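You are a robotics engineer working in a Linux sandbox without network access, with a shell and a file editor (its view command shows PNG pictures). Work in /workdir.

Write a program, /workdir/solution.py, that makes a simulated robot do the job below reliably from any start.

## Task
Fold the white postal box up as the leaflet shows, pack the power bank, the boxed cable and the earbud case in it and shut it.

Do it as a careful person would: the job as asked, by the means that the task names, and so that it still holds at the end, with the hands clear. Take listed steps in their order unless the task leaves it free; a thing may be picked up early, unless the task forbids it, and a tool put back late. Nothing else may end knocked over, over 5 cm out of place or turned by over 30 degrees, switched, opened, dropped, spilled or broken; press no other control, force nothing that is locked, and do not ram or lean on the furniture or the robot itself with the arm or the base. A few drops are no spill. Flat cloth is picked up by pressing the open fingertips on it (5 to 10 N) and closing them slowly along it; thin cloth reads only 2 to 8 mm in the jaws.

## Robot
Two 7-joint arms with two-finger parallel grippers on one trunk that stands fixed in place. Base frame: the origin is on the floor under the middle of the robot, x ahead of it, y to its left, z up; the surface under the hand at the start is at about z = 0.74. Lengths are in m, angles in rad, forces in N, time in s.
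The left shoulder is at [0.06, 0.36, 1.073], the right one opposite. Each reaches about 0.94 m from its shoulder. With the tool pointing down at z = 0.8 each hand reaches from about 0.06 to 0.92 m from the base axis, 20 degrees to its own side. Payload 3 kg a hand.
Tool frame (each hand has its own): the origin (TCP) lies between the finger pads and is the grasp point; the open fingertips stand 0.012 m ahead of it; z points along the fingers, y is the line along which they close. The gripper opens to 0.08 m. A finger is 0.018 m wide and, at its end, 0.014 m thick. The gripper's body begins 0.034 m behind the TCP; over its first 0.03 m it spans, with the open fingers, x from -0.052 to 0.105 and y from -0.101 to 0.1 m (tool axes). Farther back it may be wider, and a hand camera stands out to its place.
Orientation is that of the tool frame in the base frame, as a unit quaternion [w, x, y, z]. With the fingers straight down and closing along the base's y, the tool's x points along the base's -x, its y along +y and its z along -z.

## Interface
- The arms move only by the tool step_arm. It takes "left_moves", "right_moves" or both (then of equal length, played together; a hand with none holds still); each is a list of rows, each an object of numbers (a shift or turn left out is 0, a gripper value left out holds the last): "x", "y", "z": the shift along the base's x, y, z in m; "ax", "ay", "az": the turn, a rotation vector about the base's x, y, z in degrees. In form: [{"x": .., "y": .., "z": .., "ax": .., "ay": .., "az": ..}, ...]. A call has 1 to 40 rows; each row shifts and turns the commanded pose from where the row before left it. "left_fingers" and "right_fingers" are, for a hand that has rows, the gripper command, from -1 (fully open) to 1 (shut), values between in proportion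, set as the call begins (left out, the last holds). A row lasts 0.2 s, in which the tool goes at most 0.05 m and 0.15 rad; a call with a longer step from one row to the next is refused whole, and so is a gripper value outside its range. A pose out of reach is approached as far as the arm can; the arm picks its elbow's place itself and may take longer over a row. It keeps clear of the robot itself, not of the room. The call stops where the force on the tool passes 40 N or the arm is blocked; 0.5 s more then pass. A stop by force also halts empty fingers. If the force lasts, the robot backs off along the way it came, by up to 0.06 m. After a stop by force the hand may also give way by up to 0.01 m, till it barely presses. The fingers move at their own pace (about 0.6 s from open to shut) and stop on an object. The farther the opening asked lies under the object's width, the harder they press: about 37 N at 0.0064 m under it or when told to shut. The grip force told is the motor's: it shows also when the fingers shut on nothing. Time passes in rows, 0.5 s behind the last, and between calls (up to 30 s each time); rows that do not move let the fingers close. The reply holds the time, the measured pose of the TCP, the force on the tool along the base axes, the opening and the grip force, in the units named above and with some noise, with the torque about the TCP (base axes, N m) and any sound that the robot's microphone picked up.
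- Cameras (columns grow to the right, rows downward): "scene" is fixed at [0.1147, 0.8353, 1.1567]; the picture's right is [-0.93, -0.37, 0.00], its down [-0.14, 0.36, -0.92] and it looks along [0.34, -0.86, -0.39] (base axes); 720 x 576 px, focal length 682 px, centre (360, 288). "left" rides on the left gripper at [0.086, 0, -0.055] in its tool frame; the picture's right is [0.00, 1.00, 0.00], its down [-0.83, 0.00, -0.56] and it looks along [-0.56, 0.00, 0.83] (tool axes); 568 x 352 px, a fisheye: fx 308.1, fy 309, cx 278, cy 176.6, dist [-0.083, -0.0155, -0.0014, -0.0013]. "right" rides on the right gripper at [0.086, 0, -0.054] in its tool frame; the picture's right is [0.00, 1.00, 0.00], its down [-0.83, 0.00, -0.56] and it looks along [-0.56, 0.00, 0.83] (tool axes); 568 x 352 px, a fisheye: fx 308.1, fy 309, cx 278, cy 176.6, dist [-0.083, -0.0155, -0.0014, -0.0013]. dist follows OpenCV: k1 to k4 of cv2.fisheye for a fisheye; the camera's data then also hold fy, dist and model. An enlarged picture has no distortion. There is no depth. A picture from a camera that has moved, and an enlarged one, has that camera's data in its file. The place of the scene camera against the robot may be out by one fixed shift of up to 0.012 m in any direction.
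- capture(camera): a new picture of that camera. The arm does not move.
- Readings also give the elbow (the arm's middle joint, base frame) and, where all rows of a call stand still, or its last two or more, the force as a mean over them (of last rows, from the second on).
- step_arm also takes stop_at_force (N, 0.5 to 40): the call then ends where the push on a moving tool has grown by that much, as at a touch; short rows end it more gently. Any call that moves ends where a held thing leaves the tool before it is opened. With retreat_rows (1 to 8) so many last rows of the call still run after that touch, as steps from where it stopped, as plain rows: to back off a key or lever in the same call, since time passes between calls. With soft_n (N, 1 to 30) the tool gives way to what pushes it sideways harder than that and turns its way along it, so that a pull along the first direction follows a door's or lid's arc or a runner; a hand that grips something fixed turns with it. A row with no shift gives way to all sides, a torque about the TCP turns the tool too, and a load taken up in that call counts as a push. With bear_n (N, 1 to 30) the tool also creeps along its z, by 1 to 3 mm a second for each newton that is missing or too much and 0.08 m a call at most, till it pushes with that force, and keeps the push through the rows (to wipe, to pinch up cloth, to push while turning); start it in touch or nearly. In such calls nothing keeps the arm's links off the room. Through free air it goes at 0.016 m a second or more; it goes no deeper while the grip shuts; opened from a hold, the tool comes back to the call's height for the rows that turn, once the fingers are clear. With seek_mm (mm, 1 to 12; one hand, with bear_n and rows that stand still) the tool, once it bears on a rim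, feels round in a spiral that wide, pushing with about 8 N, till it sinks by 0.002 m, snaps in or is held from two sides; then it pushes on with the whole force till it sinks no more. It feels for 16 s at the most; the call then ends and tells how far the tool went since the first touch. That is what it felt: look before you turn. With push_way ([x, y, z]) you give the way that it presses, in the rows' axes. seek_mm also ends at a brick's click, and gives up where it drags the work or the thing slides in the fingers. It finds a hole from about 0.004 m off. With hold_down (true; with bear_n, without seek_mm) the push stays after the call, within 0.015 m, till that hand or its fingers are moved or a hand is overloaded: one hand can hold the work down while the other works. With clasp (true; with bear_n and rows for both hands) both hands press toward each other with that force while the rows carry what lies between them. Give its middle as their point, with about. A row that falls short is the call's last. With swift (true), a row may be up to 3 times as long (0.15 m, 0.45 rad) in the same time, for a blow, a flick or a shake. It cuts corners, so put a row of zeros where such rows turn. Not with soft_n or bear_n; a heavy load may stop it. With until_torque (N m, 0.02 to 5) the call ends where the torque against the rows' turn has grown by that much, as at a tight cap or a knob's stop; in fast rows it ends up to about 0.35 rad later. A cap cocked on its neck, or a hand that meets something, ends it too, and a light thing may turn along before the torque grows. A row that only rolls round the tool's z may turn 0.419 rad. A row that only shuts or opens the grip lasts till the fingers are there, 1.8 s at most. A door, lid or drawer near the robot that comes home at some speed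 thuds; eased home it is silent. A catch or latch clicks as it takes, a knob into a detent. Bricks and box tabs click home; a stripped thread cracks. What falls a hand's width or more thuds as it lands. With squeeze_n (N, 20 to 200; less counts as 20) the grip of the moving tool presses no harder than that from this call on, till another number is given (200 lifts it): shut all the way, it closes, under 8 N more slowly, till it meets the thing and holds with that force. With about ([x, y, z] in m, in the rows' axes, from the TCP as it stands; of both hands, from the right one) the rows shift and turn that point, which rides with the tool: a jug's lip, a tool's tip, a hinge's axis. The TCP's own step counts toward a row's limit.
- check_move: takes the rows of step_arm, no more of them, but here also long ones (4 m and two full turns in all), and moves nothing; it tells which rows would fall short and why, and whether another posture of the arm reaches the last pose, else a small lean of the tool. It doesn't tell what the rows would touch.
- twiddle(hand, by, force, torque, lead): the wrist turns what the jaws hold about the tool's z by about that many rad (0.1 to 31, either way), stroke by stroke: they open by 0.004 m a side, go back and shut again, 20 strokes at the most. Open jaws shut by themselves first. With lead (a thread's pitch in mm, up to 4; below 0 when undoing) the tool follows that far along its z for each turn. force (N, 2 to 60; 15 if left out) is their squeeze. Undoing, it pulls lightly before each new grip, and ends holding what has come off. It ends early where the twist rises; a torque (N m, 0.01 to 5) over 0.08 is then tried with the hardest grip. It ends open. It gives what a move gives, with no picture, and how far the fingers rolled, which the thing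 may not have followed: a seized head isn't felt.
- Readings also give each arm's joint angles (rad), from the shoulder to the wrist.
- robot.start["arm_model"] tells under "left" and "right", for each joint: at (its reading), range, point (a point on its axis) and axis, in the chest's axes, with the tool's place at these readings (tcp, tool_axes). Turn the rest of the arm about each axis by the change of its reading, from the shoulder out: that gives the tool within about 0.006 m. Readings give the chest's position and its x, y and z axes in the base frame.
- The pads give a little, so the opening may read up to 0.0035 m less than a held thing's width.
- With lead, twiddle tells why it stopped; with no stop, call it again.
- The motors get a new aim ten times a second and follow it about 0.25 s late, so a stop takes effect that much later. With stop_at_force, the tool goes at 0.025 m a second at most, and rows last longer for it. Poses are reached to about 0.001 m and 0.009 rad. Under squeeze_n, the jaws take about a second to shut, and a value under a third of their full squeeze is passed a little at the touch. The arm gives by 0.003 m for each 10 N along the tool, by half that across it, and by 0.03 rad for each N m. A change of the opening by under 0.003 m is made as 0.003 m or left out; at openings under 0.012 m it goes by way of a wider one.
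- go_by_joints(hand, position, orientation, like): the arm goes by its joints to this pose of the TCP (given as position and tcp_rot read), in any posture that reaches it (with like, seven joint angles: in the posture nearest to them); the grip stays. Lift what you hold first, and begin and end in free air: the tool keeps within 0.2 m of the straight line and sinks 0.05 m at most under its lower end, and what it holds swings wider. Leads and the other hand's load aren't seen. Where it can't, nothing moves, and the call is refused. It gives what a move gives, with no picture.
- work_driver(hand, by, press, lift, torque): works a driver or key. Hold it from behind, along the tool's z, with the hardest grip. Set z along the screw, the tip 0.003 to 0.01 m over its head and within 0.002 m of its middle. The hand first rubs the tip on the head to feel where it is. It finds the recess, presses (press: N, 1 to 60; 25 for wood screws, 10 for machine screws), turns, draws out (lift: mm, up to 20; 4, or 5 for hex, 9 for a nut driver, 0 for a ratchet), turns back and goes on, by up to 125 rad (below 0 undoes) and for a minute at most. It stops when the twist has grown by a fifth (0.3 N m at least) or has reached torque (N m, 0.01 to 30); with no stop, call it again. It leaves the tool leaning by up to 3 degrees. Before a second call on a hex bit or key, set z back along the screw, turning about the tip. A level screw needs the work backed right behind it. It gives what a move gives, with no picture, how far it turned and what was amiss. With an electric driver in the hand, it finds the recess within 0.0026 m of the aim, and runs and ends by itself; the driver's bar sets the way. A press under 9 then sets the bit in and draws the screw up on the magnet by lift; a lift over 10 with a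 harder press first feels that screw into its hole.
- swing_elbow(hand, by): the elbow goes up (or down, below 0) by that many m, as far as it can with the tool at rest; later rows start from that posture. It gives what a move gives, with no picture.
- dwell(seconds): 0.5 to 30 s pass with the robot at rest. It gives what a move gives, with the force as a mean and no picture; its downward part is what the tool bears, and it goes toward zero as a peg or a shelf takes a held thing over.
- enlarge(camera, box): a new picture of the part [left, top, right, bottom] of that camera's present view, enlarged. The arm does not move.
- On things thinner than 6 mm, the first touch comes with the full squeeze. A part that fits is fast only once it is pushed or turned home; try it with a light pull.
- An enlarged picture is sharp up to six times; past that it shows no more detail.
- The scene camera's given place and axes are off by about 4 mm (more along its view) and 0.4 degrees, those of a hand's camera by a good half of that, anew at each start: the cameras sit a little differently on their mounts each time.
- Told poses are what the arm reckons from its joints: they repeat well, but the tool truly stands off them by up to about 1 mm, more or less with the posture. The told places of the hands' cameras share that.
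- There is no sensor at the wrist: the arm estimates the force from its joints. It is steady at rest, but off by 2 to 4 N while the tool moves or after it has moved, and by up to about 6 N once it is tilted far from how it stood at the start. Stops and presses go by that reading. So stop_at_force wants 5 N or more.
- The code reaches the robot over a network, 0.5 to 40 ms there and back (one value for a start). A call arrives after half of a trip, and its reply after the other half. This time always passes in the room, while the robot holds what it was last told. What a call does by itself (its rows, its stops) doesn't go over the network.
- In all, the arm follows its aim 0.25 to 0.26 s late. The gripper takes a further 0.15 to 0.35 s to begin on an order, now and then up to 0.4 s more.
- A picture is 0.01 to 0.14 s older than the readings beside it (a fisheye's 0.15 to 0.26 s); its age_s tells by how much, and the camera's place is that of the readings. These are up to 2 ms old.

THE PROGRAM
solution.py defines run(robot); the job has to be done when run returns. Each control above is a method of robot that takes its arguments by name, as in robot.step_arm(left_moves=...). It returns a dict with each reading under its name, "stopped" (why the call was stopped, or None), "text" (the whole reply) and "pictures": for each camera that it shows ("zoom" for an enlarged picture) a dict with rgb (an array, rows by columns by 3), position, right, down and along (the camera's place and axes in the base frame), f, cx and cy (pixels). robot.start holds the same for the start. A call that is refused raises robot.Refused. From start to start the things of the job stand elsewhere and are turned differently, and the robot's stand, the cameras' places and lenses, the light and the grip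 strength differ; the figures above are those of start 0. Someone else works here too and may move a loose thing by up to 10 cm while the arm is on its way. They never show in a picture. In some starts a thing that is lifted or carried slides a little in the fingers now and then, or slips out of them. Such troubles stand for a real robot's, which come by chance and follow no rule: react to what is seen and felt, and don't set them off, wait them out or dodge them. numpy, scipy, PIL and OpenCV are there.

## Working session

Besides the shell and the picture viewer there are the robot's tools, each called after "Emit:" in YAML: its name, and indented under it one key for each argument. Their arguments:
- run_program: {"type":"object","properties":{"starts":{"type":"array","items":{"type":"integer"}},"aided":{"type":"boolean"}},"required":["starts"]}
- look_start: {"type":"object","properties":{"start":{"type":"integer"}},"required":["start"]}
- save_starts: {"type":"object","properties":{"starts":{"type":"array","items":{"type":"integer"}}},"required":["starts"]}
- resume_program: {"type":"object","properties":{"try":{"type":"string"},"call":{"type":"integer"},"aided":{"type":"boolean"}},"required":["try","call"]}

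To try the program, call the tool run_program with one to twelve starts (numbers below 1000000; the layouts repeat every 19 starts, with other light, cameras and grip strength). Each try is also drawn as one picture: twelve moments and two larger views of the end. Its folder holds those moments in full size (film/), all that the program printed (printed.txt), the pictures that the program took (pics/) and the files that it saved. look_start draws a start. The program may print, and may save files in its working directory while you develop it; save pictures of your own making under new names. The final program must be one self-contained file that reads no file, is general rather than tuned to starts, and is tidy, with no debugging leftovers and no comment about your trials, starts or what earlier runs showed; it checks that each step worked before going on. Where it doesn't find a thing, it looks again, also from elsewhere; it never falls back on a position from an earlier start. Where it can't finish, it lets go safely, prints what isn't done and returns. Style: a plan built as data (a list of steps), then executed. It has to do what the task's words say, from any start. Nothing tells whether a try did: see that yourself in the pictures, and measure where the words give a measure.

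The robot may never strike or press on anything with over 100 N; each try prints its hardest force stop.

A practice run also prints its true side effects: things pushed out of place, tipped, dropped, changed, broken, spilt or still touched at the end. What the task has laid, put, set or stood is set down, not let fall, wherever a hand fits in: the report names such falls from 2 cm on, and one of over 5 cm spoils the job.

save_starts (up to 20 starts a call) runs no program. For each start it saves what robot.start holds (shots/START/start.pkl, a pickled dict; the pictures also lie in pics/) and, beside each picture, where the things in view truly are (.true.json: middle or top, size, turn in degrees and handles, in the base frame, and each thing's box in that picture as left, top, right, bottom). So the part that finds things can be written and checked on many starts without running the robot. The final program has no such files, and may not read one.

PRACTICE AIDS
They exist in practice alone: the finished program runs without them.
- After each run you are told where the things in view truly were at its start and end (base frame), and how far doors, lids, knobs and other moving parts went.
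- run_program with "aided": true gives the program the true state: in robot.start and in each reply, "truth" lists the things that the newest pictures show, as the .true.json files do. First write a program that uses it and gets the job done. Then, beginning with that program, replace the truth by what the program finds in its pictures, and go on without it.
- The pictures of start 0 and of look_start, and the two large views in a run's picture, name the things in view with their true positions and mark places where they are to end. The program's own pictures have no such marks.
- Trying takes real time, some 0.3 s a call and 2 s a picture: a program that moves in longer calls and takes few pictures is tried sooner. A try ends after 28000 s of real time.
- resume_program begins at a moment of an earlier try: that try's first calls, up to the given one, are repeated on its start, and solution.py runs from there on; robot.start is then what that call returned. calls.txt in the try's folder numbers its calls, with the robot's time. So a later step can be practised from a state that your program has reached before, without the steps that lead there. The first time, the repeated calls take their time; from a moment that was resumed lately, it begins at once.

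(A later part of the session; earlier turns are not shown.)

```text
truly, parts that move: white postal box lid flap turns from 90 (shut) to 0 (open) degrees: 0 at the start, 0 to 132.4 on the way, 85.6 at the end; white postal box inner wall turns from 90 (shut) to 0 (open) degrees: 0 at the start, 0 to 109.7 on the way, 99.3 at the end; white postal box wall top turns from 90 (shut) to 0 (open) degrees: -0 at the start, -0 to 89.4 on the way, 79.6 at the end; white postal box front wall turns from 90 (shut) to 0 (open) degrees: -0 at the start, -0.1 to 91.5 on the way, 89.5 at the end; white postal box left front ear turns from 90 (shut) to 0 (open) degrees: -0 at the start, -67.8 to 153.3 on the way, 89.6 at the end; white postal box left lid wing turns from 90 (shut) to 0 (open) degrees: 0 at the start, 0 to 156.8 on the way, 93.3 at the end; white postal box lid turns from 90 (shut) to 0 (open) degrees: -0 at the start, -0.3 to 94.1 on the way, 94.1 at the end; white postal box left side turns from 90 (shut) to 0 (open) degrees: 0 at the start, 0 to 157.3 on the way, 91.6 at the end
[13] heard click, click
[15] look 289 [-4.  -0.6 -0.3] 
[16] look 295 [-4.3  0.2 -0.3] 
[16] look 303 [-4.3 -0.1 -0.1] fbear=90/88
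[17] look 311 [-4.7  0.3 -0.4] nbear=92/93
[19] look 318 [-4.1  0.7 -0.5] 
fside=26/25 nside=11/10 fside=24/25 fside=94/94 nside=93/94 ffear=85/? nfear=92/? iwall=15/8 fwall=40/38 iwall=5/9 fwing=25/26 fwing=94/94 nwing=14/15 nwing=94/94 lflap=20/22 lflap=65/66 bwall=89/87 lid=92/94
[32] END call 561 t=1024

start 71: the program ran to its end; ended at 1132 s after 660 calls; force stops 2, the hardest at 41 N; side effects: none; picture: runs/150_start71/film.png
truly, at the start (base frame, m): white postal box middle [0.479, -0.001, 0.741], turned 21.0 degrees; power bank middle [0.619, 0.498, 0.75], turned -115.0 degrees; white postal box inside top [0.479, 0.0, 0.743], turned 21.0 degrees; boxed cable middle [0.415, -0.268, 0.75], turned -88.0 degrees; earbud case middle [0.592, -0.249, 0.75], turned -175.0 degrees; white postal box inner wall middle [0.534, -0.142, 0.741], turned to -0.0 degrees (shut 90.0, open 0.0); white postal box wall top middle [0.525, -0.118, 0.741], turned to -0.0 degrees (shut 90.0, open 0.0); white postal box right lid wing middle [0.514, 0.223, 0.741], turned to 0.0 degrees (shut 90.0, open 0.0); white postal box front wall middle [0.515, -0.094, 0.741], turned to -0.0 degrees (shut 90.0, open 0.0); white postal box right back ear middle [0.559, 0.136, 0.741], turned to 0.0 degrees (shut 90.0, open 0.0); white postal box left front ear middle [0.401, -0.141, 0.741], turned to -0.0 degrees (shut 90.0, open 0.0); white postal box lid middle [0.409, 0.179, 0.741], turned to -0.0 degrees (shut 90.0, open 0.0); white postal box back wall middle [0.443, 0.091, 0.741], turned to -0.0 degrees (shut 90.0, open 0.0); white postal box right front ear middle [0.632, -0.051, 0.741], turned to -0.0 degrees (shut 90.0, open 0.0); white postal box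 right side middle [0.595, 0.044, 0.741], turned to 0.0 degrees (shut 90.0, open 0.0); white postal box lid flap middle [0.376, 0.262, 0.741], turned to 0.0 degrees (shut 90.0, open 0.0)
truly, at the end (base frame, m): white postal box middle [0.506, -0.064, 0.741], turned -2.0 degrees; power bank middle [0.458, -0.057, 0.753], turned -91.0 degrees; white postal box inside top [0.506, -0.062, 0.743], turned -2.0 degrees; boxed cable middle [0.554, -0.061, 0.753], turned -92.0 degrees; earbud case middle [0.505, -0.088, 0.753], turned -92.0 degrees; white postal box wall top middle [0.504, -0.137, 0.787], turned to 82.1 degrees (shut 90.0, open 0.0); white postal box front wall middle [0.504, -0.141, 0.764], turned to 89.4 degrees (shut 90.0, open 0.0); white postal box inner wall middle [0.504, -0.134, 0.765], turned to 96.9 degrees (shut 90.0, open 0.0); white postal box lid flap middle [0.504, -0.129, 0.767], turned to 86.3 degrees (shut 90.0, open 0.0); white postal box lid middle [0.506, -0.057, 0.786], turned to 93.3 degrees (shut 90.0, open 0.0); white postal box right lid wing middle [0.602, -0.062, 0.769], turned to 95.0 degrees (shut 90.0, open 0.0); white postal box right side middle [0.607, -0.067, 0.764], turned to 90.7 degrees (shut 90.0, open 0.0); white postal box left lid wing middle [0.41, -0.057, 0.769], turned to 91.2 degrees (shut 90.0, open 0.0); white postal box left side middle [0.405, -0.061, 0.764], turned to 90.5 degrees (shut 90.0, open 0.0); white postal box back wall middle [0.508, 0.014, 0.764], turned to 87.2 degrees (shut 90.0, open 0.0); white postal box right back ear middle [0.584, 0.007, 0.764], turned to 89.4 degrees (shut 90.0, open 0.0)
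truly, parts that move: white postal box inner wall turns from 90 (shut) to 0 (open) degrees: -0 at the start, -0 to 104.8 on the way, 96.9 at the end; white postal box wall top turns from 90 (shut) to 0 (open) degrees: -0 at the start, -0 to 97.9 on the way, 82.1 at the end; white postal box right lid wing turns from 90 (shut) to 0 (open) degrees: 0 at the start, 0 to 159.8 on the way, 95 at the end; white postal box front wall turns from 90 (shut) to 0 (open) degrees: -0 at the start, -0 to 91.5 on the way, 89.4 at the end; white postal box right back ear turns from 90 (shut) to 0 (open) degrees: 0 at the start, -59.8 to 153.9 on the way, 89.4 at the end; white postal box left front ear turns from 90 (shut) to 0 (open) degrees: -0 at the start, -65.6 to 153.9 on the way, 89.6 at the end; white postal box lid turns from 90 (shut) to 0 (open) degrees: -0 at the start, -0.2 to 93.3 on the way, 93.3 at the end; white postal box back wall turns from 90 (shut) to 0 (open) degrees: -0 at the start, -0.6 to 90.6 on the way, 87.2 at the end
[13] heard click, click
[31] the arm stopped: stopped in row 5 (right hand): the held thing left the tool; the commanded pose is now the me
fside=21/25 nside=6/9 fside=20/26 nside=40/33 fside=93/92 nside=94/94 ffear=88/? nfear=94/? iwall=11/7 iwall=21/16 fwall=38/35 iwall=13/16 fbear=88/90 nbear=86/? fwing=24/25 fwing=94/95 nwing=17/17 nwing=90/91 lflap=18/18 lflap=66/67 bwall=89/87 lid=104/93
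[32] END call 660 t=1132

start 72: the program ran to its end; ended at 1122 s after 639 calls; force stops 0; side effects: none; picture: runs/150_start72/film.png
truly, at the start (base frame, m): white postal box middle [0.544, -0.011, 0.741], turned 4.0 degrees; power bank middle [0.521, 0.378, 0.75], turned -152.0 degrees; white postal box inside top [0.543, -0.009, 0.743], turned 4.0 degrees; boxed cable middle [0.563, -0.35, 0.75], turned -99.0 degrees; earbud case middle [0.727, -0.166, 0.75], turned -80.0 degrees; white postal box lid middle [0.531, 0.182, 0.741], turned to 0.0 degrees (shut 90.0, open 0.0); white postal box right lid wing middle [0.644, 0.192, 0.741], turned to 0.0 degrees (shut 90.0, open 0.0); white postal box lid flap middle [0.525, 0.271, 0.741], turned to 0.0 degrees (shut 90.0, open 0.0); white postal box back wall middle [0.537, 0.088, 0.741], turned to -0.0 degrees (shut 90.0, open 0.0); white postal box right back ear middle [0.661, 0.096, 0.741], turned to 0.0 degrees (shut 90.0, open 0.0); white postal box inner wall middle [0.553, -0.161, 0.741], turned to 0.0 degrees (shut 90.0, open 0.0); white postal box wall top middle [0.552, -0.136, 0.741], turned to -0.0 degrees (shut 90.0, open 0.0); white postal box left lid wing middle [0.417, 0.177, 0.741], turned to 0.0 degrees (shut 90.0, open 0.0); white postal box front wall middle [0.55, -0.11, 0.741], turned to -0.0 degrees (shut 90.0, open 0.0); white postal box left front ear middle [0.426, -0.121, 0.741], turned to -0.0 degrees (shut 90.0, open 0.0); white postal box left back ear middle [0.413, 0.079, 0.741], turned to 0.0 degrees (shut 90.0, open 0.0)
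truly, at the end (base frame, m): white postal box middle [0.55, -0.062, 0.741], turned -2.0 degrees; power bank middle [0.501, -0.057, 0.753], turned 88.0 degrees; white postal box inside top [0.55, -0.061, 0.743], turned -2.0 degrees; boxed cable middle [0.599, -0.06, 0.753], turned -91.0 degrees; earbud case middle [0.549, -0.085, 0.753], turned -92.0 degrees; white postal box wall top middle [0.548, -0.136, 0.787], turned to 80.2 degrees (shut 90.0, open 0.0); white postal box front wall middle [0.548, -0.139, 0.764], turned to 89.4 degrees (shut 90.0, open 0.0); white postal box lid flap middle [0.548, -0.128, 0.768], turned to 86.6 degrees (shut 90.0, open 0.0); white postal box inner wall middle [0.548, -0.132, 0.766], turned to 98.7 degrees (shut 90.0, open 0.0); white postal box lid middle [0.55, -0.055, 0.786], turned to 93.0 degrees (shut 90.0, open 0.0); white postal box right lid wing middle [0.646, -0.061, 0.769], turned to 94.3 degrees (shut 90.0, open 0.0); white postal box right side middle [0.651, -0.065, 0.764], turned to 90.8 degrees (shut 90.0, open 0.0); white postal box left lid wing middle [0.454, -0.056, 0.769], turned to 94.2 degrees (shut 90.0, open 0.0); white postal box left side middle [0.449, -0.06, 0.764], turned to 91.2 degrees (shut 90.0, open 0.0); white postal box back wall middle [0.552, 0.015, 0.764], turned to 87.2 degrees (shut 90.0, open 0.0); white postal box right back ear middle [0.628, 0.009, 0.764], turned to 89.4 degrees (shut 90.0, open 0.0)
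truly, parts that move: white postal box lid turns from 90 (shut) to 0 (open) degrees: 0 at the start, -0.3 to 93 on the way, 93 at the end; white postal box right lid wing turns from 90 (shut) to 0 (open) degrees: 0 at the start, 0 to 158.2 on the way, 94.3 at the end; white postal box lid flap turns from 90 (shut) to 0 (open) degrees: 0 at the start, 0 to 131.6 on the way, 86.6 at the end; white postal box back wall turns from 90 (shut) to 0 (open) degrees: -0 at the start, -0.1 to 90.6 on the way, 87.2 at the end; white postal box right back ear turns from 90 (shut) to 0 (open) degrees: 0 at the start, -57.5 to 153.4 on the way, 89.4 at the end; white postal box inner wall turns from 90 (shut) to 0 (open) degrees: 0 at the start, 0 to 104.4 on the way, 98.7 at the end; white postal box wall top turns from 90 (shut) to 0 (open) degrees: -0 at the start, -0.3 to 98.1 on the way, 80.2 at the end; white postal box left lid wing turns from 90 (shut) to 0 (open) degrees: 0 at the start, 0 to 158.1 on the way, 94.2 at the end
[1] the arm stopped: stopped in row 14 (right hand): the held thing left the tool; the commanded pose is now the m
[13] heard click, click
[29] the arm stopped: stopped in row 5 (right hand): the held thing left the tool; the commanded pose is now the me
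fside=25/26 nside=8/9 fside=25/26 nside=38/32 fside=92/92 nside=92/92 ffear=90/? nfear=90/? iwall=15/10 fwall=37/37 iwall=15/12 fbear=92/? nbear=88/91 fwing=26/27 fwing=92/94 nwing=18/16 nwing=93/94 lflap=20/21 lflap=65/66 bwall=89/87 lid=92/93
[32] END call 639 t=1122

start 73: the program ran to its end; ended at 1135 s after 657 calls; force stops 0; side effects: none; picture: runs/150_start73/film.png
truly, at the start (base frame, m): white postal box middle [0.589, -0.004, 0.741], turned 28.0 degrees; power bank middle [0.67, 0.338, 0.75], turned 17.0 degrees; white postal box inside top [0.588, -0.003, 0.743], turned 28.0 degrees; boxed cable middle [0.667, -0.265, 0.75], turned 6.0 degrees; earbud case middle [0.818, -0.35, 0.75], turned -12.0 degrees; white postal box right lid wing middle [0.597, 0.223, 0.741], turned to 0.0 degrees (shut 90.0, open 0.0); white postal box right back ear middle [0.652, 0.141, 0.741], turned to 0.0 degrees (shut 90.0, open 0.0); white postal box lid middle [0.498, 0.166, 0.741], turned to -0.0 degrees (shut 90.0, open 0.0); white postal box back wall middle [0.542, 0.083, 0.741], turned to -0.0 degrees (shut 90.0, open 0.0); white postal box left front ear middle [0.528, -0.153, 0.741], turned to -0.0 degrees (shut 90.0, open 0.0); white postal box lid flap middle [0.455, 0.245, 0.741], turned to 0.0 degrees (shut 90.0, open 0.0); white postal box inner wall middle [0.66, -0.137, 0.741], turned to -0.0 degrees (shut 90.0, open 0.0); white postal box wall top middle [0.648, -0.115, 0.741], turned to -0.0 degrees (shut 90.0, open 0.0); white postal box right side middle [0.698, 0.054, 0.741], turned to 0.0 degrees (shut 90.0, open 0.0); white postal box front wall middle [0.636, -0.092, 0.741], turned to -0.0 degrees (shut 90.0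, open 0.0); white postal box left side middle [0.48, -0.063, 0.741], turned to 0.0 degrees (shut 90.0, open 0.0)
truly, at the end (base frame, m): white postal box middle [0.597, -0.131, 0.741], turned -2.0 degrees; power bank middle [0.547, -0.128, 0.753], turned -92.0 degrees; white postal box inside top [0.597, -0.129, 0.743], turned -2.0 degrees; boxed cable middle [0.645, -0.128, 0.753], turned 87.0 degrees; earbud case middle [0.596, -0.156, 0.753], turned 87.0 degrees; white postal box wall top middle [0.594, -0.204, 0.787], turned to 79.5 degrees (shut 90.0, open 0.0); white postal box front wall middle [0.594, -0.208, 0.764], turned to 89.5 degrees (shut 90.0, open 0.0); white postal box inner wall middle [0.594, -0.201, 0.766], turned to 99.4 degrees (shut 90.0, open 0.0); white postal box lid flap middle [0.594, -0.196, 0.767], turned to 86.2 degrees (shut 90.0, open 0.0); white postal box lid middle [0.597, -0.124, 0.786], turned to 93.4 degrees (shut 90.0, open 0.0); white postal box right lid wing middle [0.694, -0.13, 0.769], turned to 91.9 degrees (shut 90.0, open 0.0); white postal box right side middle [0.698, -0.135, 0.764], turned to 91.2 degrees (shut 90.0, open 0.0); white postal box left lid wing middle [0.501, -0.123, 0.769], turned to 93.3 degrees (shut 90.0, open 0.0); white postal box left side middle [0.496, -0.127, 0.764], turned to 90.9 degrees (shut 90.0, open 0.0); white postal box back wall middle [0.6, -0.053, 0.764], turned to 87.2 degrees (shut 90.0, open 0.0); white postal box right back ear middle [0.676, -0.061, 0.763], turned to 89.4 degrees (shut 90.0, open 0.0)
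truly, parts that move: white postal box right lid wing turns from 90 (shut) to 0 (open) degrees: 0 at the start, 0 to 154.5 on the way, 91.9 at the end; white postal box right back ear turns from 90 (shut) to 0 (open) degrees: 0 at the start, -53.5 to 152.7 on the way, 89.4 at the end; white postal box lid turns from 90 (shut) to 0 (open) degrees: -0 at the start, -0.3 to 93.4 on the way, 93.4 at the end; white postal box back wall turns from 90 (shut) to 0 (open) degrees: -0 at the start, -0.1 to 90.6 on the way, 87.2 at the end; white postal box left front ear turns from 90 (shut) to 0 (open) degrees: -0 at the start, -56.7 to 156.1 on the way, 89.6 at the end; white postal box lid flap turns from 90 (shut) to 0 (open) degrees: 0 at the start, 0 to 131.4 on the way, 86.2 at the end; white postal box inner wall turns from 90 (shut) to 0 (open) degrees: -0 at the start, -0 to 109.9 on the way, 99.4 at the end; white postal box wall top turns from 90 (shut) to 0 (open) degrees: -0 at the start, -0 to 92.9 on the way, 79.5 at the end
[1] the arm stopped: stopped in row 6 (left hand): the held thing left the tool; the commanded pose is now the mea
[13] heard click, click
fside=27/26 nside=9/9 fside=27/27 nside=35/30 fside=91/91 nside=91/92 ffear=90/? nfear=92/? iwall=14/8 fwall=40/38 iwall=7/9 fbear=94/90 nbear=88/92 fwing=26/27 fwing=91/92 nwing=17/16 nwing=93/94 lflap=22/22 lflap=66/66 bwall=92/87 lid=86/93
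[32] END call 657 t=1135

start 74: the program ran to its end; ended at 1044 s after 597 calls; force stops 0; side effects: none; picture: runs/150_start74/film.png
truly, at the start (base frame, m): white postal box middle [0.624, 0.084, 0.741], turned 177.0 degrees; power bank middle [0.559, 0.386, 0.75], turned 111.0 degrees; white postal box inside top [0.624, 0.082, 0.743], turned 177.0 degrees; boxed cable middle [0.49, -0.417, 0.75], turned -48.0 degrees; earbud case middle [0.524, -0.281, 0.75], turned 26.0 degrees; white postal box lid flap middle [0.61, -0.199, 0.741], turned to 0.0 degrees (shut 90.0, open 0.0); white postal box right lid wing middle [0.501, -0.107, 0.741], turned to 0.0 degrees (shut 90.0, open 0.0); white postal box lid middle [0.615, -0.109, 0.741], turned to 0.0 degrees (shut 90.0, open 0.0); white postal box inner wall middle [0.631, 0.234, 0.741], turned to 0.0 degrees (shut 90.0, open 0.0); white postal box wall top middle [0.63, 0.209, 0.741], turned to -0.0 degrees (shut 90.0, open 0.0); white postal box left lid wing middle [0.729, -0.117, 0.741], turned to 0.0 degrees (shut 90.0, open 0.0); white postal box front wall middle [0.628, 0.183, 0.741], turned to -0.0 degrees (shut 90.0, open 0.0); white postal box right front ear middle [0.505, 0.191, 0.741], turned to -0.0 degrees (shut 90.0, open 0.0); white postal box right back ear middle [0.495, -0.009, 0.741], turned to 0.0 degrees (shut 90.0, open 0.0); white postal box back wall middle [0.619, -0.015, 0.741], turned to -0.0 degrees (shut 90.0, open 0.0); white postal box left front ear middle [0.752, 0.18, 0.741], turned to -0.0 degrees (shut 90.0, open 0.0)
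truly, at the end (base frame, m): white postal box wall top middle [0.558, 0.14, 0.787], turned to 80.3 degrees (shut 90.0, open 0.0); white postal box front wall middle [0.558, 0.143, 0.764], turned to 89.4 degrees (shut 90.0, open 0.0); white postal box inner wall middle [0.558, 0.136, 0.766], turned to 98.7 degrees (shut 90.0, open 0.0); white postal box lid flap middle [0.558, 0.131, 0.766], turned to 86.1 degrees (shut 90.0, open 0.0); white postal box lid middle [0.56, 0.059, 0.786], turned to 93.5 degrees (shut 90.0, open 0.0); white postal box left side middle [0.661, 0.069, 0.764], turned to 90.7 degrees (shut 90.0, open 0.0); white postal box right lid wing middle [0.464, 0.059, 0.768], turned to 93.2 degrees (shut 90.0, open 0.0); white postal box right side middle [0.459, 0.063, 0.764], turned to 91.0 degrees (shut 90.0, open 0.0); white postal box back wall middle [0.563, -0.011, 0.764], turned to 87.2 degrees (shut 90.0, open 0.0); box leaflet middle [0.949, 0.055, 0.873], turned -95.0 degrees
truly, parts that move: white postal box lid flap turns from 90 (shut) to 0 (open) degrees: 0 at the start, 0 to 136.7 on the way, 86.1 at the end; white postal box right lid wing turns from 90 (shut) to 0 (open) degrees: 0 at the start, 0 to 156.7 on the way, 93.2 at the end; white postal box lid turns from 90 (shut) to 0 (open) degrees: 0 at the start, -0.2 to 93.5 on the way, 93.5 at the end; white postal box inner wall turns from 90 (shut) to 0 (open) degrees: 0 at the start, 0 to 109.8 on the way, 98.7 at the end; white postal box wall top turns from 90 (shut) to 0 (open) degrees: -0 at the start, -0 to 91.4 on the way, 80.3 at the end; white postal box left lid wing turns from 90 (shut) to 0 (open) degrees: 0 at the start, 0 to 158.4 on the way, 94 at the end;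 white postal box front wall turns from 90 (shut) to 0 (open) degrees: -0 at the start, -0.2 to 91.6 on the way, 89.4 at the end; white postal box right front ear turns from 90 (shut) to 0 (open) degrees: -0 at the start, -65.8 to 151.8 on the way, 89.6 at the end
[13] heard click, click
[32] look 592 [-1.2  4.8 -0.1] bwall=92/87 lid=89/94
fside=40/25 nside=7/8 fside=25/25 nside=39/31 fside=92/92 nside=93/94 ffear=88/? nfear=87/? iwall=15/9 fwall=39/38 iwall=8/10 fbear=96/92 nbear=88/? fwing=23/26 fwing=93/94 nwing=13/16 nwing=94/94 lflap=16/19 lflap=68/68
[32] END call 597 t=1044

start 75: the program ran to its end; ended at 1005 s after 571 calls; force stops 0; side effects: none; picture: runs/150_start75/film.png
truly, at the start (base frame, m): white postal box middle [0.591, 0.091, 0.741], turned -179.0 degrees; power bank middle [0.639, 0.38, 0.75], turned -163.0 degrees; white postal box inside top [0.591, 0.09, 0.743], turned -179.0 degrees; boxed cable middle [0.703, -0.259, 0.75], turned 172.0 degrees; earbud case middle [0.545, -0.275, 0.75], turned 137.0 degrees; white postal box inner wall middle [0.589, 0.242, 0.741], turned to 0.0 degrees (shut 90.0, open 0.0); white postal box wall top middle [0.589, 0.217, 0.741], turned to -0.0 degrees (shut 90.0, open 0.0); white postal box front wall middle [0.589, 0.191, 0.741], turned to -0.0 degrees (shut 90.0, open 0.0); white postal box right front ear middle [0.465, 0.191, 0.741], turned to -0.0 degrees (shut 90.0, open 0.0); white postal box lid flap middle [0.596, -0.191, 0.741], turned to 0.0 degrees (shut 90.0, open 0.0); white postal box left front ear middle [0.713, 0.195, 0.741], turned to -0.0 degrees (shut 90.0, open 0.0); white postal box left lid wing middle [0.709, -0.103, 0.741], turned to 0.0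 degrees (shut 90.0, open 0.0); white postal box lid middle [0.595, -0.102, 0.741], turned to 0.0 degrees (shut 90.0, open 0.0); white postal box right side middle [0.467, 0.089, 0.741], turned to 0.0 degrees (shut 90.0, open 0.0); white postal box left side middle [0.715, 0.094, 0.741], turned to 0.0 degrees (shut 90.0, open 0.0); white postal box right lid wing middle [0.481, -0.107, 0.741], turned to 0.0 degrees (shut 90.0, open 0.0)
truly, at the end (base frame, m): white postal box middle [0.595, 0.067, 0.741], turned -177.0 degrees; white postal box wall top middle [0.591, 0.14, 0.787], turned to 80.0 degrees (shut 90.0, open 0.0); white postal box front wall middle [0.591, 0.144, 0.764], turned to 89.4 degrees (shut 90.0, open 0.0); white postal box inner wall middle [0.591, 0.137, 0.766], turned to 99.0 degrees (shut 90.0, open 0.0); white postal box lid flap middle [0.592, 0.132, 0.767], turned to 86.3 degrees (shut 90.0, open 0.0); white postal box lid middle [0.595, 0.06, 0.786], turned to 93.3 degrees (shut 90.0, open 0.0); white postal box left side middle [0.696, 0.072, 0.764], turned to 89.5 degrees (shut 90.0, open 0.0); white postal box right lid wing middle [0.498, 0.058, 0.769], turned to 91.2 degrees (shut 90.0, open 0.0); white postal box right side middle [0.493, 0.062, 0.764], turned to 90.7 degrees (shut 90.0, open 0.0); white postal box back wall middle [0.598, -0.011, 0.764], turned to 87.2 degrees (shut 90.0, open 0.0); box leaflet middle [0.951, 0.144, 0.873], turned -70.0 degrees
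truly, parts that move: white postal box inner wall turns from 90 (shut) to 0 (open) degrees: 0 at the start, 0 to 108.4 on the way, 99 at the end; white postal box wall top turns from 90 (shut) to 0 (open) degrees: -0 at the start, -0 to 98.1 on the way, 80 at the end; white postal box front wall turns from 90 (shut) to 0 (open) degrees: -0 at the start, -0 to 91.7 on the way, 89.4 at the end; white postal box right front ear turns from 90 (shut) to 0 (open) degrees: -0 at the start, -58.9 to 152.9 on the way, 89.6 at the end; white postal box lid flap turns from 90 (shut) to 0 (open) degrees: 0 at the start, 0 to 130.6 on the way, 86.3 at the end; white postal box left front ear turns from 90 (shut) to 0 (open) degrees: -0 at the start, -39.3 to 154.3 on the way, 89.6 at the end; white postal box left lid wing turns from 90 (shut) to 0 (open) degrees: 0 at the start, 0 to 156.6 on the way, 93 at the end; white postal box lid turns from 90 (shut) to 0 (open) degrees: 0 at the start, -0.3 to 93.3 on the way, 93.3 at the end
[13] heard click, click
[22] look 366 [-4.   0.9  0.4] fwing=93/93
fside=31/27 nside=11/9 fside=29/27 fside=89/89 nside=90/92 ffear=89/? nfear=88/? iwall=17/9 fwall=41/36 iwall=5/10 fbear=86/90 nbear=92/? fwing=26/27 nwing=16/16 nwing=91/92 lflap=22/24 lflap=65/65 bwall=88/87 lid=93/93
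[32] END call 571 t=1005

start 76: the program ran to its end; ended at 1203 s after 692 calls; force stops 1, the hardest at 40 N; side effects: none; picture: runs/150_start76/film.png
truly, at the start (base frame, m): white postal box middle [0.406, -0.054, 0.741], turned -5.0 degrees; power bank middle [0.386, 0.402, 0.75], turned 32.0 degrees; white postal box inside top [0.406, -0.052, 0.743], turned -5.0 degrees; boxed cable middle [0.396, -0.313, 0.75], turned -123.0 degrees; earbud case middle [0.538, -0.275, 0.75], turned 25.0 degrees; white postal box right lid wing middle [0.536, 0.133, 0.741], turned to 0.0 degrees (shut 90.0, open 0.0); box leaflet middle [0.745, 0.115, 0.873], turned -83.0 degrees; white postal box lid flap middle [0.429, 0.228, 0.741], turned to 0.0 degrees (shut 90.0, open 0.0); white postal box lid middle [0.422, 0.139, 0.741], turned to 0.0 degrees (shut 90.0, open 0.0); white postal box right back ear middle [0.538, 0.035, 0.741], turned to 0.0 degrees (shut 90.0, open 0.0); white postal box back wall middle [0.414, 0.045, 0.741], turned to -0.0 degrees (shut 90.0, open 0.0); white postal box left lid wing middle [0.309, 0.151, 0.741], turned to 0.0 degrees (shut 90.0, open 0.0); white postal box right front ear middle [0.522, -0.165, 0.741], turned to -0.0 degrees (shut 90.0, open 0.0); white postal box right side middle [0.53, -0.064, 0.741], turned to 0.0 degrees (shut 90.0, open 0.0); white postal box inner wall middle [0.394, -0.204, 0.741], turned to 0.0 degrees (shut 90.0, open 0.0); white postal box wall top middle [0.396, -0.178, 0.741], turned to -0.0 degrees (shut 90.0, open 0.0)
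truly, at the end (base frame, m): white postal box middle [0.415, -0.012, 0.741], turned -4.0 degrees; power bank middle [0.365, -0.012, 0.753], turned 85.0 degrees; white postal box inside top [0.416, -0.01, 0.743], turned -4.0 degrees; boxed cable middle [0.461, -0.012, 0.753], turned -94.0 degrees; earbud case middle [0.413, -0.038, 0.753], turned 85.0 degrees; white postal box wall top middle [0.41, -0.085, 0.787], turned to 80.0 degrees (shut 90.0, open 0.0); white postal box front wall middle [0.41, -0.088, 0.764], turned to 89.5 degrees (shut 90.0, open 0.0); white postal box inner wall middle [0.411, -0.081, 0.766], turned to 99.0 degrees (shut 90.0, open 0.0); white postal box lid flap middle [0.411, -0.077, 0.765], turned to 85.5 degrees (shut 90.0, open 0.0); white postal box lid middle [0.416, -0.005, 0.785], turned to 94.1 degrees (shut 90.0, open 0.0); white postal box right lid wing middle [0.512, -0.014, 0.767], turned to 93.4 degrees (shut 90.0, open 0.0); white postal box right side middle [0.516, -0.019, 0.764], turned to 91.5 degrees (shut 90.0, open 0.0); white postal box left lid wing middle [0.32, 0.0, 0.768], turned to 94.2 degrees (shut 90.0, open 0.0); white postal box right back ear middle [0.496, 0.056, 0.763], turned to 89.5 degrees (shut 90.0, open 0.0); white postal box left side middle [0.314, -0.005, 0.764], turned to 90.7 degrees (shut 90.0, open 0.0); white postal box back wall middle [0.421, 0.066, 0.764], turned to 87.3 degrees (shut 90.0, open 0.0)
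truly, parts that move: white postal box right lid wing turns from 90 (shut) to 0 (open) degrees: 0 at the start, 0 to 157 on the way, 93.4 at the end; white postal box lid flap turns from 90 (shut) to 0 (open) degrees: 0 at the start, 0 to 129.3 on the way, 85.5 at the end; white postal box lid turns from 90 (shut) to 0 (open) degrees: 0 at the start, -0.2 to 94.1 on the way, 94.1 at the end; white postal box right back ear turns from 90 (shut) to 0 (open) degrees: 0 at the start, -65.3 to 151 on the way, 89.5 at the end; white postal box back wall turns from 90 (shut) to 0 (open) degrees: -0 at the start, -0.2 to 90.7 on the way, 87.3 at the end; white postal box left lid wing turns from 90 (shut) to 0 (open) degrees: 0 at the start, 0 to 158.4 on the way, 94.2 at the end; white postal box right front ear turns from 90 (shut) to 0 (open) degrees: -0 at the start, -65.4 to 150.8 on the way, 89.6 at the end; white postal box right side turns from 90 (shut) to 0 (open) degrees: 0 at the start, 0 to 156.5 on the way, 91.5 at the end
[11] look 257 [-4.2  0.8  0.3] fside=94/88 nbear=-38/-32
[11] look 269 [-4.9 -0.6  0.5] iwall=14/9 fside=94/88 nbear=-38/-32
[12] look 278 [-5.1  0.5  0.6] fwall=39/38 iwall=9/10 fside=94/88 nbear=-38/-32
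[13] heard click, click
[13] look 307 [-4.3 -1.  -0.4] nbear=-38/-31
[15] look 314 [-4.7  0.1 -0.1] 
[16] look 320 [-4.4 -0.1 -0.2] nbear=-38/-31
[16] look 328 [-4.1 -0.1 -0.3] nbear=-38/-31 fbear=88/?
[17] look 336 [-4.  -0.3 -0.3] nbear=92/94
[19] look 344 [-4.   0.1 -0.1] 
[27] the arm stopped: stopped in row 22 (left hand): the force on the tool passed its limit at 40 N (the readings a
[28] look 482 [0.2 4.1 0. ] 
[29] the arm stopped: stopped in row 11 (right hand): the held thing left the tool; the commanded pose is now the m
[30] look 560 [-4.1 -0.1 -0.1] 
[31] look 583 [-4.4 -0.2 -0.2] 
[31] the arm stopped: stopped in row 11 (right hand): the held thing left the tool; the commanded pose is now the m
fside=25/24 nside=9/10 fside=23/25 nside=38/33 fside=94/94 nside=92/92 ffear=90/? nfear=92/? fwing=23/25 fwing=92/94 nwing=20/18 nwing=95/95 lflap=18/13 lflap=63/65 bwall=90/87 lid=90/94
[32] END call 692 t=1203

start 79: the program ran to its end; ended at 1075 s after 610 calls; force stops 0; side effects: none; picture: runs/150_start79/film.png
truly, at the start (base frame, m): white postal box middle [0.712, 0.056, 0.741], turned 6.0 degrees; power bank middle [0.613, 0.446, 0.75], turned -58.0 degrees; white postal box inside top [0.712, 0.058, 0.743], turned 6.0 degrees; boxed cable middle [0.597, -0.212, 0.75], turned -9.0 degrees; earbud case middle [0.697, -0.446, 0.75], turned 52.0 degrees; white postal box left lid wing middle [0.578, 0.239, 0.741], turned to 0.0 degrees (shut 90.0, open 0.0); white postal box left back ear middle [0.578, 0.141, 0.741], turned to 0.0 degrees (shut 90.0, open 0.0); white postal box lid middle [0.691, 0.248, 0.741], turned to 0.0 degrees (shut 90.0, open 0.0); white postal box lid flap middle [0.682, 0.337, 0.741], turned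 to 0.0 degrees (shut 90.0, open 0.0); white postal box back wall middle [0.701, 0.155, 0.741], turned to -0.0 degrees (shut 90.0, open 0.0); white postal box left side middle [0.589, 0.043, 0.741], turned to 0.0 degrees (shut 90.0, open 0.0); white postal box right lid wing middle [0.805, 0.263, 0.741], turned to 0.0 degrees (shut 90.0, open 0.0); white postal box left front ear middle [0.6, -0.059, 0.741], turned to -0.0 degrees (shut 90.0, open 0.0); white postal box right back ear middle [0.825, 0.167, 0.741], turned to 0.0 degrees (shut 90.0, open 0.0); white postal box inner wall middle [0.728, -0.094, 0.741], turned to 0.0 degrees (shut 90.0, open 0.0); white postal box wall top middle [0.725, -0.069, 0.741], turned to -0.0 degrees (shut 90.0, open 0.0)
truly, at the end (base frame, m): white postal box middle [0.65, -0.117, 0.741], turned -2.0 degrees; power bank middle [0.602, -0.112, 0.753], turned -92.0 degrees; white postal box inside top [0.65, -0.116, 0.743], turned -2.0 degrees; boxed cable middle [0.7, -0.115, 0.753], turned 88.0 degrees; earbud case middle [0.649, -0.143, 0.753], turned 88.0 degrees; white postal box wall top middle [0.647, -0.191, 0.787], turned to 80.4 degrees (shut 90.0, open 0.0); white postal box front wall middle [0.647, -0.194, 0.764], turned to 89.4 degrees (shut 90.0, open 0.0); white postal box inner wall middle [0.648, -0.187, 0.766], turned to 98.5 degrees (shut 90.0, open 0.0); white postal box lid flap middle [0.648, -0.183, 0.767], turned to 86.3 degrees (shut 90.0, open 0.0); white postal box right front ear middle [0.721, -0.193, 0.764], turned to 89.6 degrees (shut 90.0, open 0.0); white postal box lid middle [0.65, -0.11, 0.786], turned to 93.2 degrees (shut 90.0, open 0.0); white postal box right lid wing middle [0.746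, -0.116, 0.769], turned to 93.4 degrees (shut 90.0, open 0.0); white postal box right side middle [0.752, -0.121, 0.764], turned to 89.3 degrees (shut 90.0, open 0.0); white postal box left lid wing middle [0.554, -0.11, 0.769], turned to 93.1 degrees (shut 90.0, open 0.0); white postal box left side middle [0.549, -0.114, 0.764], turned to 90.2 degrees (shut 90.0, open 0.0); white postal box back wall middle [0.653, -0.04, 0.764], turned to 87.2 degrees (shut 90.0, open 0.0)
truly, parts that move: white postal box left lid wing turns from 90 (shut) to 0 (open) degrees: 0 at the start, 0 to 156.5 on the way, 93.1 at the end; white postal box left back ear turns from 90 (shut) to 0 (open) degrees: 0 at the start, -57.2 to 155.5 on the way, 89.5 at the end; white postal box lid turns from 90 (shut) to 0 (open) degrees: 0 at the start, -0.3 to 93.2 on the way, 93.2 at the end; white postal box lid flap turns from 90 (shut) to 0 (open) degrees: 0 at the start, 0 to 133.6 on the way, 86.3 at the end; white postal box back wall turns from 90 (shut) to 0 (open) degrees: -0 at the start, -0.4 to 90.6 on the way, 87.2 at the end; white postal box left side turns from 90 (shut) to 0 (open) degrees: 0 at the start, 0 to 154 on the way, 90.2 at the end; white postal box right lid wing turns from 90 (shut) to 0 (open) degrees: 0 at the start, 0 to 157.4 on the way, 93.4 at the end; white postal box left front ear turns from 90 (shut) to 0 (open) degrees: -0 at the start, -57.3 to 156.3 on the way, 89.6 at the end
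[13] heard click, click
fside=35/27 nside=6/9 fside=23/27 nside=38/33 fside=88/88 nside=92/92 ffear=88/? nfear=90/? iwall=15/8 fwall=29/39 iwall=40/9 fbear=92/90 nbear=94/92 fwing=27/27 fwing=93/94 nwing=18/18 nwing=93/93 lflap=19/19 lflap=66/67 bwall=89/87 lid=89/93
[32] END call 610 t=1075
```

```bash
cd /workdir && cat lg.sh; W=170 ./lg.sh 150_start66 27 27 | cut -c1-175 | head -50; echo; W=170 ./lg.sh 150_start76 27 27 | cut -c1-175 | head -50; grep -n "stopped" runs/150_start71/printed.txt | cut -c1-200 | head
```

```text
#!/bin/bash
# usage: lg.sh RUN from to : log lines of plan steps from..to
d=/workdir/runs/$1; [ -d $d ] || d=$(ls -d /workdir/runs/$1* | tail -1); awk -v a=$2 -v b=${3:-$2} '/^=====/{on=($2>=a&&$2<=b)} on' $d/log.txt | sed -e 's/  */ /g; s/\[ /[/g; s/ step / /' | cut -c1-${W:-170}
===== 27 lift the lid's flap call 445
446 t823 *L [-0. 329.8 169.6] F[1 -1 1] o80 e48 j0.8 e63 j1.2
447 t826 *W [-11.4 168.9 79.1] F[-2 0 -1] o70 e48 j0.8 e41 j0.9
448 t827 *W [-11.6 169.4 13.1] F[-2 0 -1] o70 e48 j0.8 e45 j1.2
449 t829 *W [-11.1 169.7 5.6] F[1 -6 26] o70 e48 j0.8 e46 j1.3
450 t830 *W [-11.1 169.7 5.7] F[2 1 24] o70 e48 j0.8 e46 j1.3
451 t831 *W [-11.1 169.7 5.6] F[0 -1 25] o70 e48 j0.8 e46 j1.3
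 LOOK (452, 'left') [-0.9 0.6 -0. ] | x 0.3674 y -0.2033 yaw -0.33
 AGREE [257.1 22608. 100. ]
454 t834 *L [12.1 338.5 153.7] F[1 -1 0] o80 W [-9.4 169.7 5.6] F[0 0 25] o70 e56 j1.3 e46 j1.3
455 t835 *L [11.8 277. 83.7] F[3 0 2] o60 W [-9.3 169.7 5.6] F[0 0 25] o70 e50 j1.1 e46 j1.3
456 t836 *L [12.9 276.8 12.1] F[2 2 0] o60 W [-9.3 169.7 5.7] F[-1 -1 25] o70 e49 j1.0 e46 j1.3
457 t838 *L [11.9 275.5 5.2] F[-2 1 7] o60 W [-9.4 169.7 5.6] F[0 -1 24] o70 e48 j1.0 e46 j1.3
458 t839 *L [11.9 275.5 5.3] F[-1 -1 2] o60 W [-9.4 169.7 5.6] F[0 -1 25] o70 e48 j1.0 e46 j1.3
459 t840 *L [12.6 270.7 5.4] F[1 3 2] o60 W [-9.4 169.7 5.6] F[0 -1 25] o70 e48 j1.0 e46 j1.3
460 t841 *L [12.6 270.3 5.3] F[-2 11 7] o60 W [-9.4 169.7 5.6] F[0 -1 25] o70 e48 j1.0 e46 j1.3
461 t842 *L [13.1 268.8 5.4] F[1 16 6] o62 W [-9.3 169.3 6. ] F[-1 -3 24] o70 e47 j1.0 e46 j1.3
462 t842 *L [13.4 268.1 5.1] F[-1 18 7] o62 W [-9.2 168.7 6. ] F[-3 -6 25] o70 e47 j1.0 e46 j1.3
463 t843 *L [13.5 267.7 5.3] F[0 17 4] o63 W [-9.1 168.7 6. ] F[-3 -6 25] o70 e47 j1.0 e46 j1.3
464 t844 *L [13.5 266.8 5.5] F[2 19 4] o64 W [-9.2 168.4 5.6] F[-3 -6 26] o70 e47 j1.0 e46 j1.3
465 t850 *L [16.3 249.4 27.8] F[2 1 0] o78 d[3.7 9.9 3.8] row 24 (left hand): the force on the tool passed its limit at 41 e45 j1.1 e46 j1.3
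 PRINT the arm stopped: stopped in row 24 (left hand): the force on the tool passed its limit at 41 N (the readings are from after the stop); the commanded pose is now th
466 t851 *L [15.8 249. 28.7] F[1 0 1] o80 e46 j1.1 e46 j1.3
467 t852 *L [15.8 248.8 82.3] F[0 -1 -1] o80 d[-0.5 -0.4 1.4] e47 j1.2 e46 j1.3
468 t853 *L [15.1 289.3 82.1] F[0 -1 1] o80 d[-1. 0.1 1.2] e50 j1.2 e46 j1.3
469 t855 *W [-8.7 164.8 6. ] F[-1 -1 0] o80 e50 j1.2 e46 j1.3
470 t856 *W [-8.3 164.4 80.4] F[-1 0 -1] o80 e50 j1.2 e48 j1.3
471 t857 *W [-8.3 124.1 80.9] F[-2 -1 0] o80 e50 j1.2 e52 j1.3
472 t858 *L [86. 333.8 172.2] F[0 0 0] o80 e52 j1.4 e52 j1.3
473 t861 go_b *L [90.7 333.7 170. ] F[1 0 1] o80 e45 j0.8 e52 j1.3
474 t864 *W [97.7 -131.8 170.1] F[2 1 0] o80 e45 j0.8 e57 j0.7
475 t868 go_b *W [93.9 -131. 170.4] F[0 0 0] o80 e45 j0.8 e61 j1.1
476 t869 *L [90.7 333.6 350.5] F[2 2 0] o80 *W [92.9 -130.7 350. ] F[-2 -1 -1] o80 e50 j1.3 e61 j1.5
477 t872 *L [99.6 454.3 389.3] F[0 -2 2] o80 *W [102.7 -45.1 389.2] F[-3 0 0] o80 e51 j1.3 e50 j1.3
480 t874 *L [39.9 453.8 389. ] F[3 -1 1] o80 *W [42.3 -46.3 389.4] F[-1 0 0] o80 e50 j1.7 e49 j1.7
 ITEM earbud case [-0.8 10.9] -8 doubt 3.9
 ITEM earbud case [1.9 3. ] -3 doubt 3.1
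 ITEM earbud case [-2.3 9.1] -3 doubt 6.9
 ITEM earbud case [-0.8 2.4] -1 doubt 2.0
 ITEM power bank [0.6 0.7] -1 doubt 3.6
 ITEM power bank [-1.1 0.2] -4 doubt 19.2
 ITEM power bank [-0.2 0.2] -1 doubt 4.2
 ITEM power bank [-2.3 -3.5] 1 doubt 14.8
 ITEM boxed cable [-2.9 10.1] 0 doubt 6.4
 ITEM boxed cable [-0.8 2.3] 0 doubt 1.6
 ITEM boxed cable [-3.2 7.8] 0 doubt 6.4
 ITEM boxed cable [-2.1 2. ] 0 doubt 2.2
 LOOK (482, 'right') [-1.3 1.2 -0. ] lflap=18/18 | x 0.3623 y -0.2115 yaw -2.03
 AGREE [401. 16707.2 223.8]
484 t880 *L [80.8 344.6 170.5] F[0 2 1] o80 e23 j1.2 e49 j1.7

===== 27 lift the lid's flap call 428
429 t752 *L [0. 329.3 169.7] F[0 -2 0] o80 e67 j1.5 e46 j0.8
430 t755 *W [-11.6 169.7 79.4] F[3 -1 -1] o70 e67 j1.5 e20 j0.8
431 t756 *W [-12.9 171. 13.4] F[2 1 0] o70 e67 j1.5 e18 j0.7
432 t758 *W [-12.7 171.2 7. ] F[-1 -6 21] o70 e67 j1.5 e18 j0.7
433 t759 *W [-12.6 171.2 7. ] F[1 0 21] o70 e67 j1.5 e18 j0.7
434 t760 *W [-12.6 171.2 7. ] F[1 -1 23] o70 e67 j1.5 e18 j0.7
 LOOK (435, 'left') [0.5 1.4 0.1] | x 0.4278 y 0.0024 yaw -2.25
 AGREE [268.2 22680. 130. ]
437 t763 *L [12.5 339.4 154. ] F[-1 1 0] o80 W [-10.3 171.4 7. ] F[1 -1 24] o70 e65 j1.7 e18 j0.7
438 t766 *L [12.5 278. 83.9] F[-1 0 -1] o60 W [-10.3 171.4 7. ] F[1 -1 24] o70 e64 j1.5 e18 j0.7
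439 t767 *L [12.7 277.1 11.6] F[-2 0 -1] o60 W [-10.2 171.4 7. ] F[0 -1 24] o70 e63 j1.5 e18 j0.7
440 t768 *L [13.1 276.5 5.3] F[-3 0 9] o60 W [-10.3 171.4 7. ] F[1 -1 23] o70 e63 j1.4 e18 j0.7
441 t769 *L [13.1 276.4 5.4] F[-2 0 4] o60 W [-10.3 171.4 7. ] F[1 -1 24] o70 e63 j1.4 e18 j0.7
442 t770 *L [12.9 271.8 5.3] F[-1 2 2] o60 d[0.3 1.6 0.9] W [-10.3 171.4 7. ] F[0 -1 24] o70 e63 j1.4 e18 j0.7
443 t771 *L [13.4 269.7 5.2] F[-2 6 5] o60 W [-10.3 171.4 7. ] F[1 -2 24] o70 e62 j1.4 e18 j0.7
444 t772 *L [13.4 269.3 5.2] F[-2 10 3] o61 W [-10.3 171.4 7. ] F[1 -2 24] o70 e62 j1.4 e18 j0.7
445 t773 *L [13.6 268. 5.5] F[0 16 4] o62 W [-10.3 170.6 6.8] F[0 -4 25] o70 e62 j1.4 e18 j0.7
446 t774 *L [13.7 267.6 5.4] F[-1 17 4] o62 W [-10.3 170.2 6.8] F[0 -5 25] o70 e62 j1.4 e18 j0.7
447 t774 *L [13.7 266.7 5.4] F[-1 19 3] o62 W [-10.3 169.8 6.9] F[-1 -7 26] o70 e62 j1.4 e18 j0.7
448 t779 *L [15.9 253.8 25. ] F[-1 1 -1] o74 d[3.3 16. 1. ] row 22 (left hand): the force on the tool passed its limit at 40 e61 j1.4 e18 j0.7
 PRINT the arm stopped: stopped in row 22 (left hand): the force on the tool passed its limit at 40 N (the readings are from after the stop); the commanded pose is now th
449 t780 *L [15.9 253.7 25.8] F[-1 0 0] o80 e61 j1.4 e18 j0.7
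450 t782 *L [15.6 253.8 81.6] F[-1 1 -2] o80 e61 j1.5 e18 j0.7
451 t783 *L [14.6 292.5 81.5] F[-1 -1 -1] o80 e63 j1.5 e18 j0.7
452 t784 *W [-9.4 166.7 7.2] F[1 0 3] o80 e63 j1.5 e18 j0.7
453 t786 *W [-9.1 166.4 80. ] F[2 0 -1] o80 e63 j1.5 e20 j0.8
454 t787 *W [-7.8 126.6 80.4] F[2 0 0] o80 e63 j1.5 e23 j0.7
455 t788 *L [15.8 327.3 171.7] F[-1 0 -2] o80 d[1. -1.2 0.8] e64 j1.7 e22 j0.7
456 t792 go_b *L [19.7 328.8 170.6] F[0 -2 -1] o80 e62 j1.1 e22 j0.7
457 t794 *W [41.3 -137. 169.5] F[2 1 -1] o80 d[-0.4 -0.9 -1.2] e62 j1.1 e31 j0.3
458 t797 go_b *W [37.4 -136.4 170.3] F[1 -1 -1] o80 e62 j1.1 e46 j0.8
459 t798 *L [18.8 328.6 349.5] F[-2 0 0] o80 *W [37.5 -136. 350.2] F[1 0 -1] o80 e61 j1.5 e51 j1.3
460 t801 *L [31.9 248.8 389.1] F[-1 0 0] o80 *W [52.6 -250.1 389.2] F[1 0 0] o80 e51 j1.3 e51 j1.4
463 t803 *L [-27.4 245.9 388.7] F[-1 0 1] o80 d[0.1 -0.8 -1.3] *W [-7.3 -252.7 389.4] F[1 1 1] o80 e49 j1.7 e50 j1.7
 ITEM earbud case [-1.9 -2.4] -2 doubt 4.1
 ITEM earbud case [0.3 2.3] 1 doubt 2.0
 ITEM earbud case [-0.2 -3.8] 1 doubt 4.6
 ITEM earbud case [-1.5 2.5] -2 doubt 2.7
 ITEM power bank [6.6 -4.2] 1 doubt 10.5
 ITEM power bank [5. -4.7] 0 doubt 15.2
 ITEM power bank [-0.6 -3. ] 0 doubt 2.6
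 ITEM power bank [1.5 -4.8] 4 doubt 12.2
 ITEM boxed cable [-5.1 1.5] 9 doubt 16.4
 ITEM boxed cable [12.1 2.9] 0 doubt 20.6
 ITEM boxed cable [-0.3 -0.7] -1 doubt 4.8
 ITEM boxed cable [-0.4 2.4] 0 doubt 1.6
 LOOK (465, 'right') [-0.3 -0.4 -0. ] lflap=18/13 | x 0.4212 y -0.0103 yaw -4.04
 AGREE [416.2 19737.8 142.2]
467 t810 *L [9.8 341.3 169.7] F[0 2 -1] o80 e40 j1.1 e50 j1.7
2:[31] the arm stopped: stopped in row 5 (right hand): the held thing left the tool; the commanded pose is now the me
```

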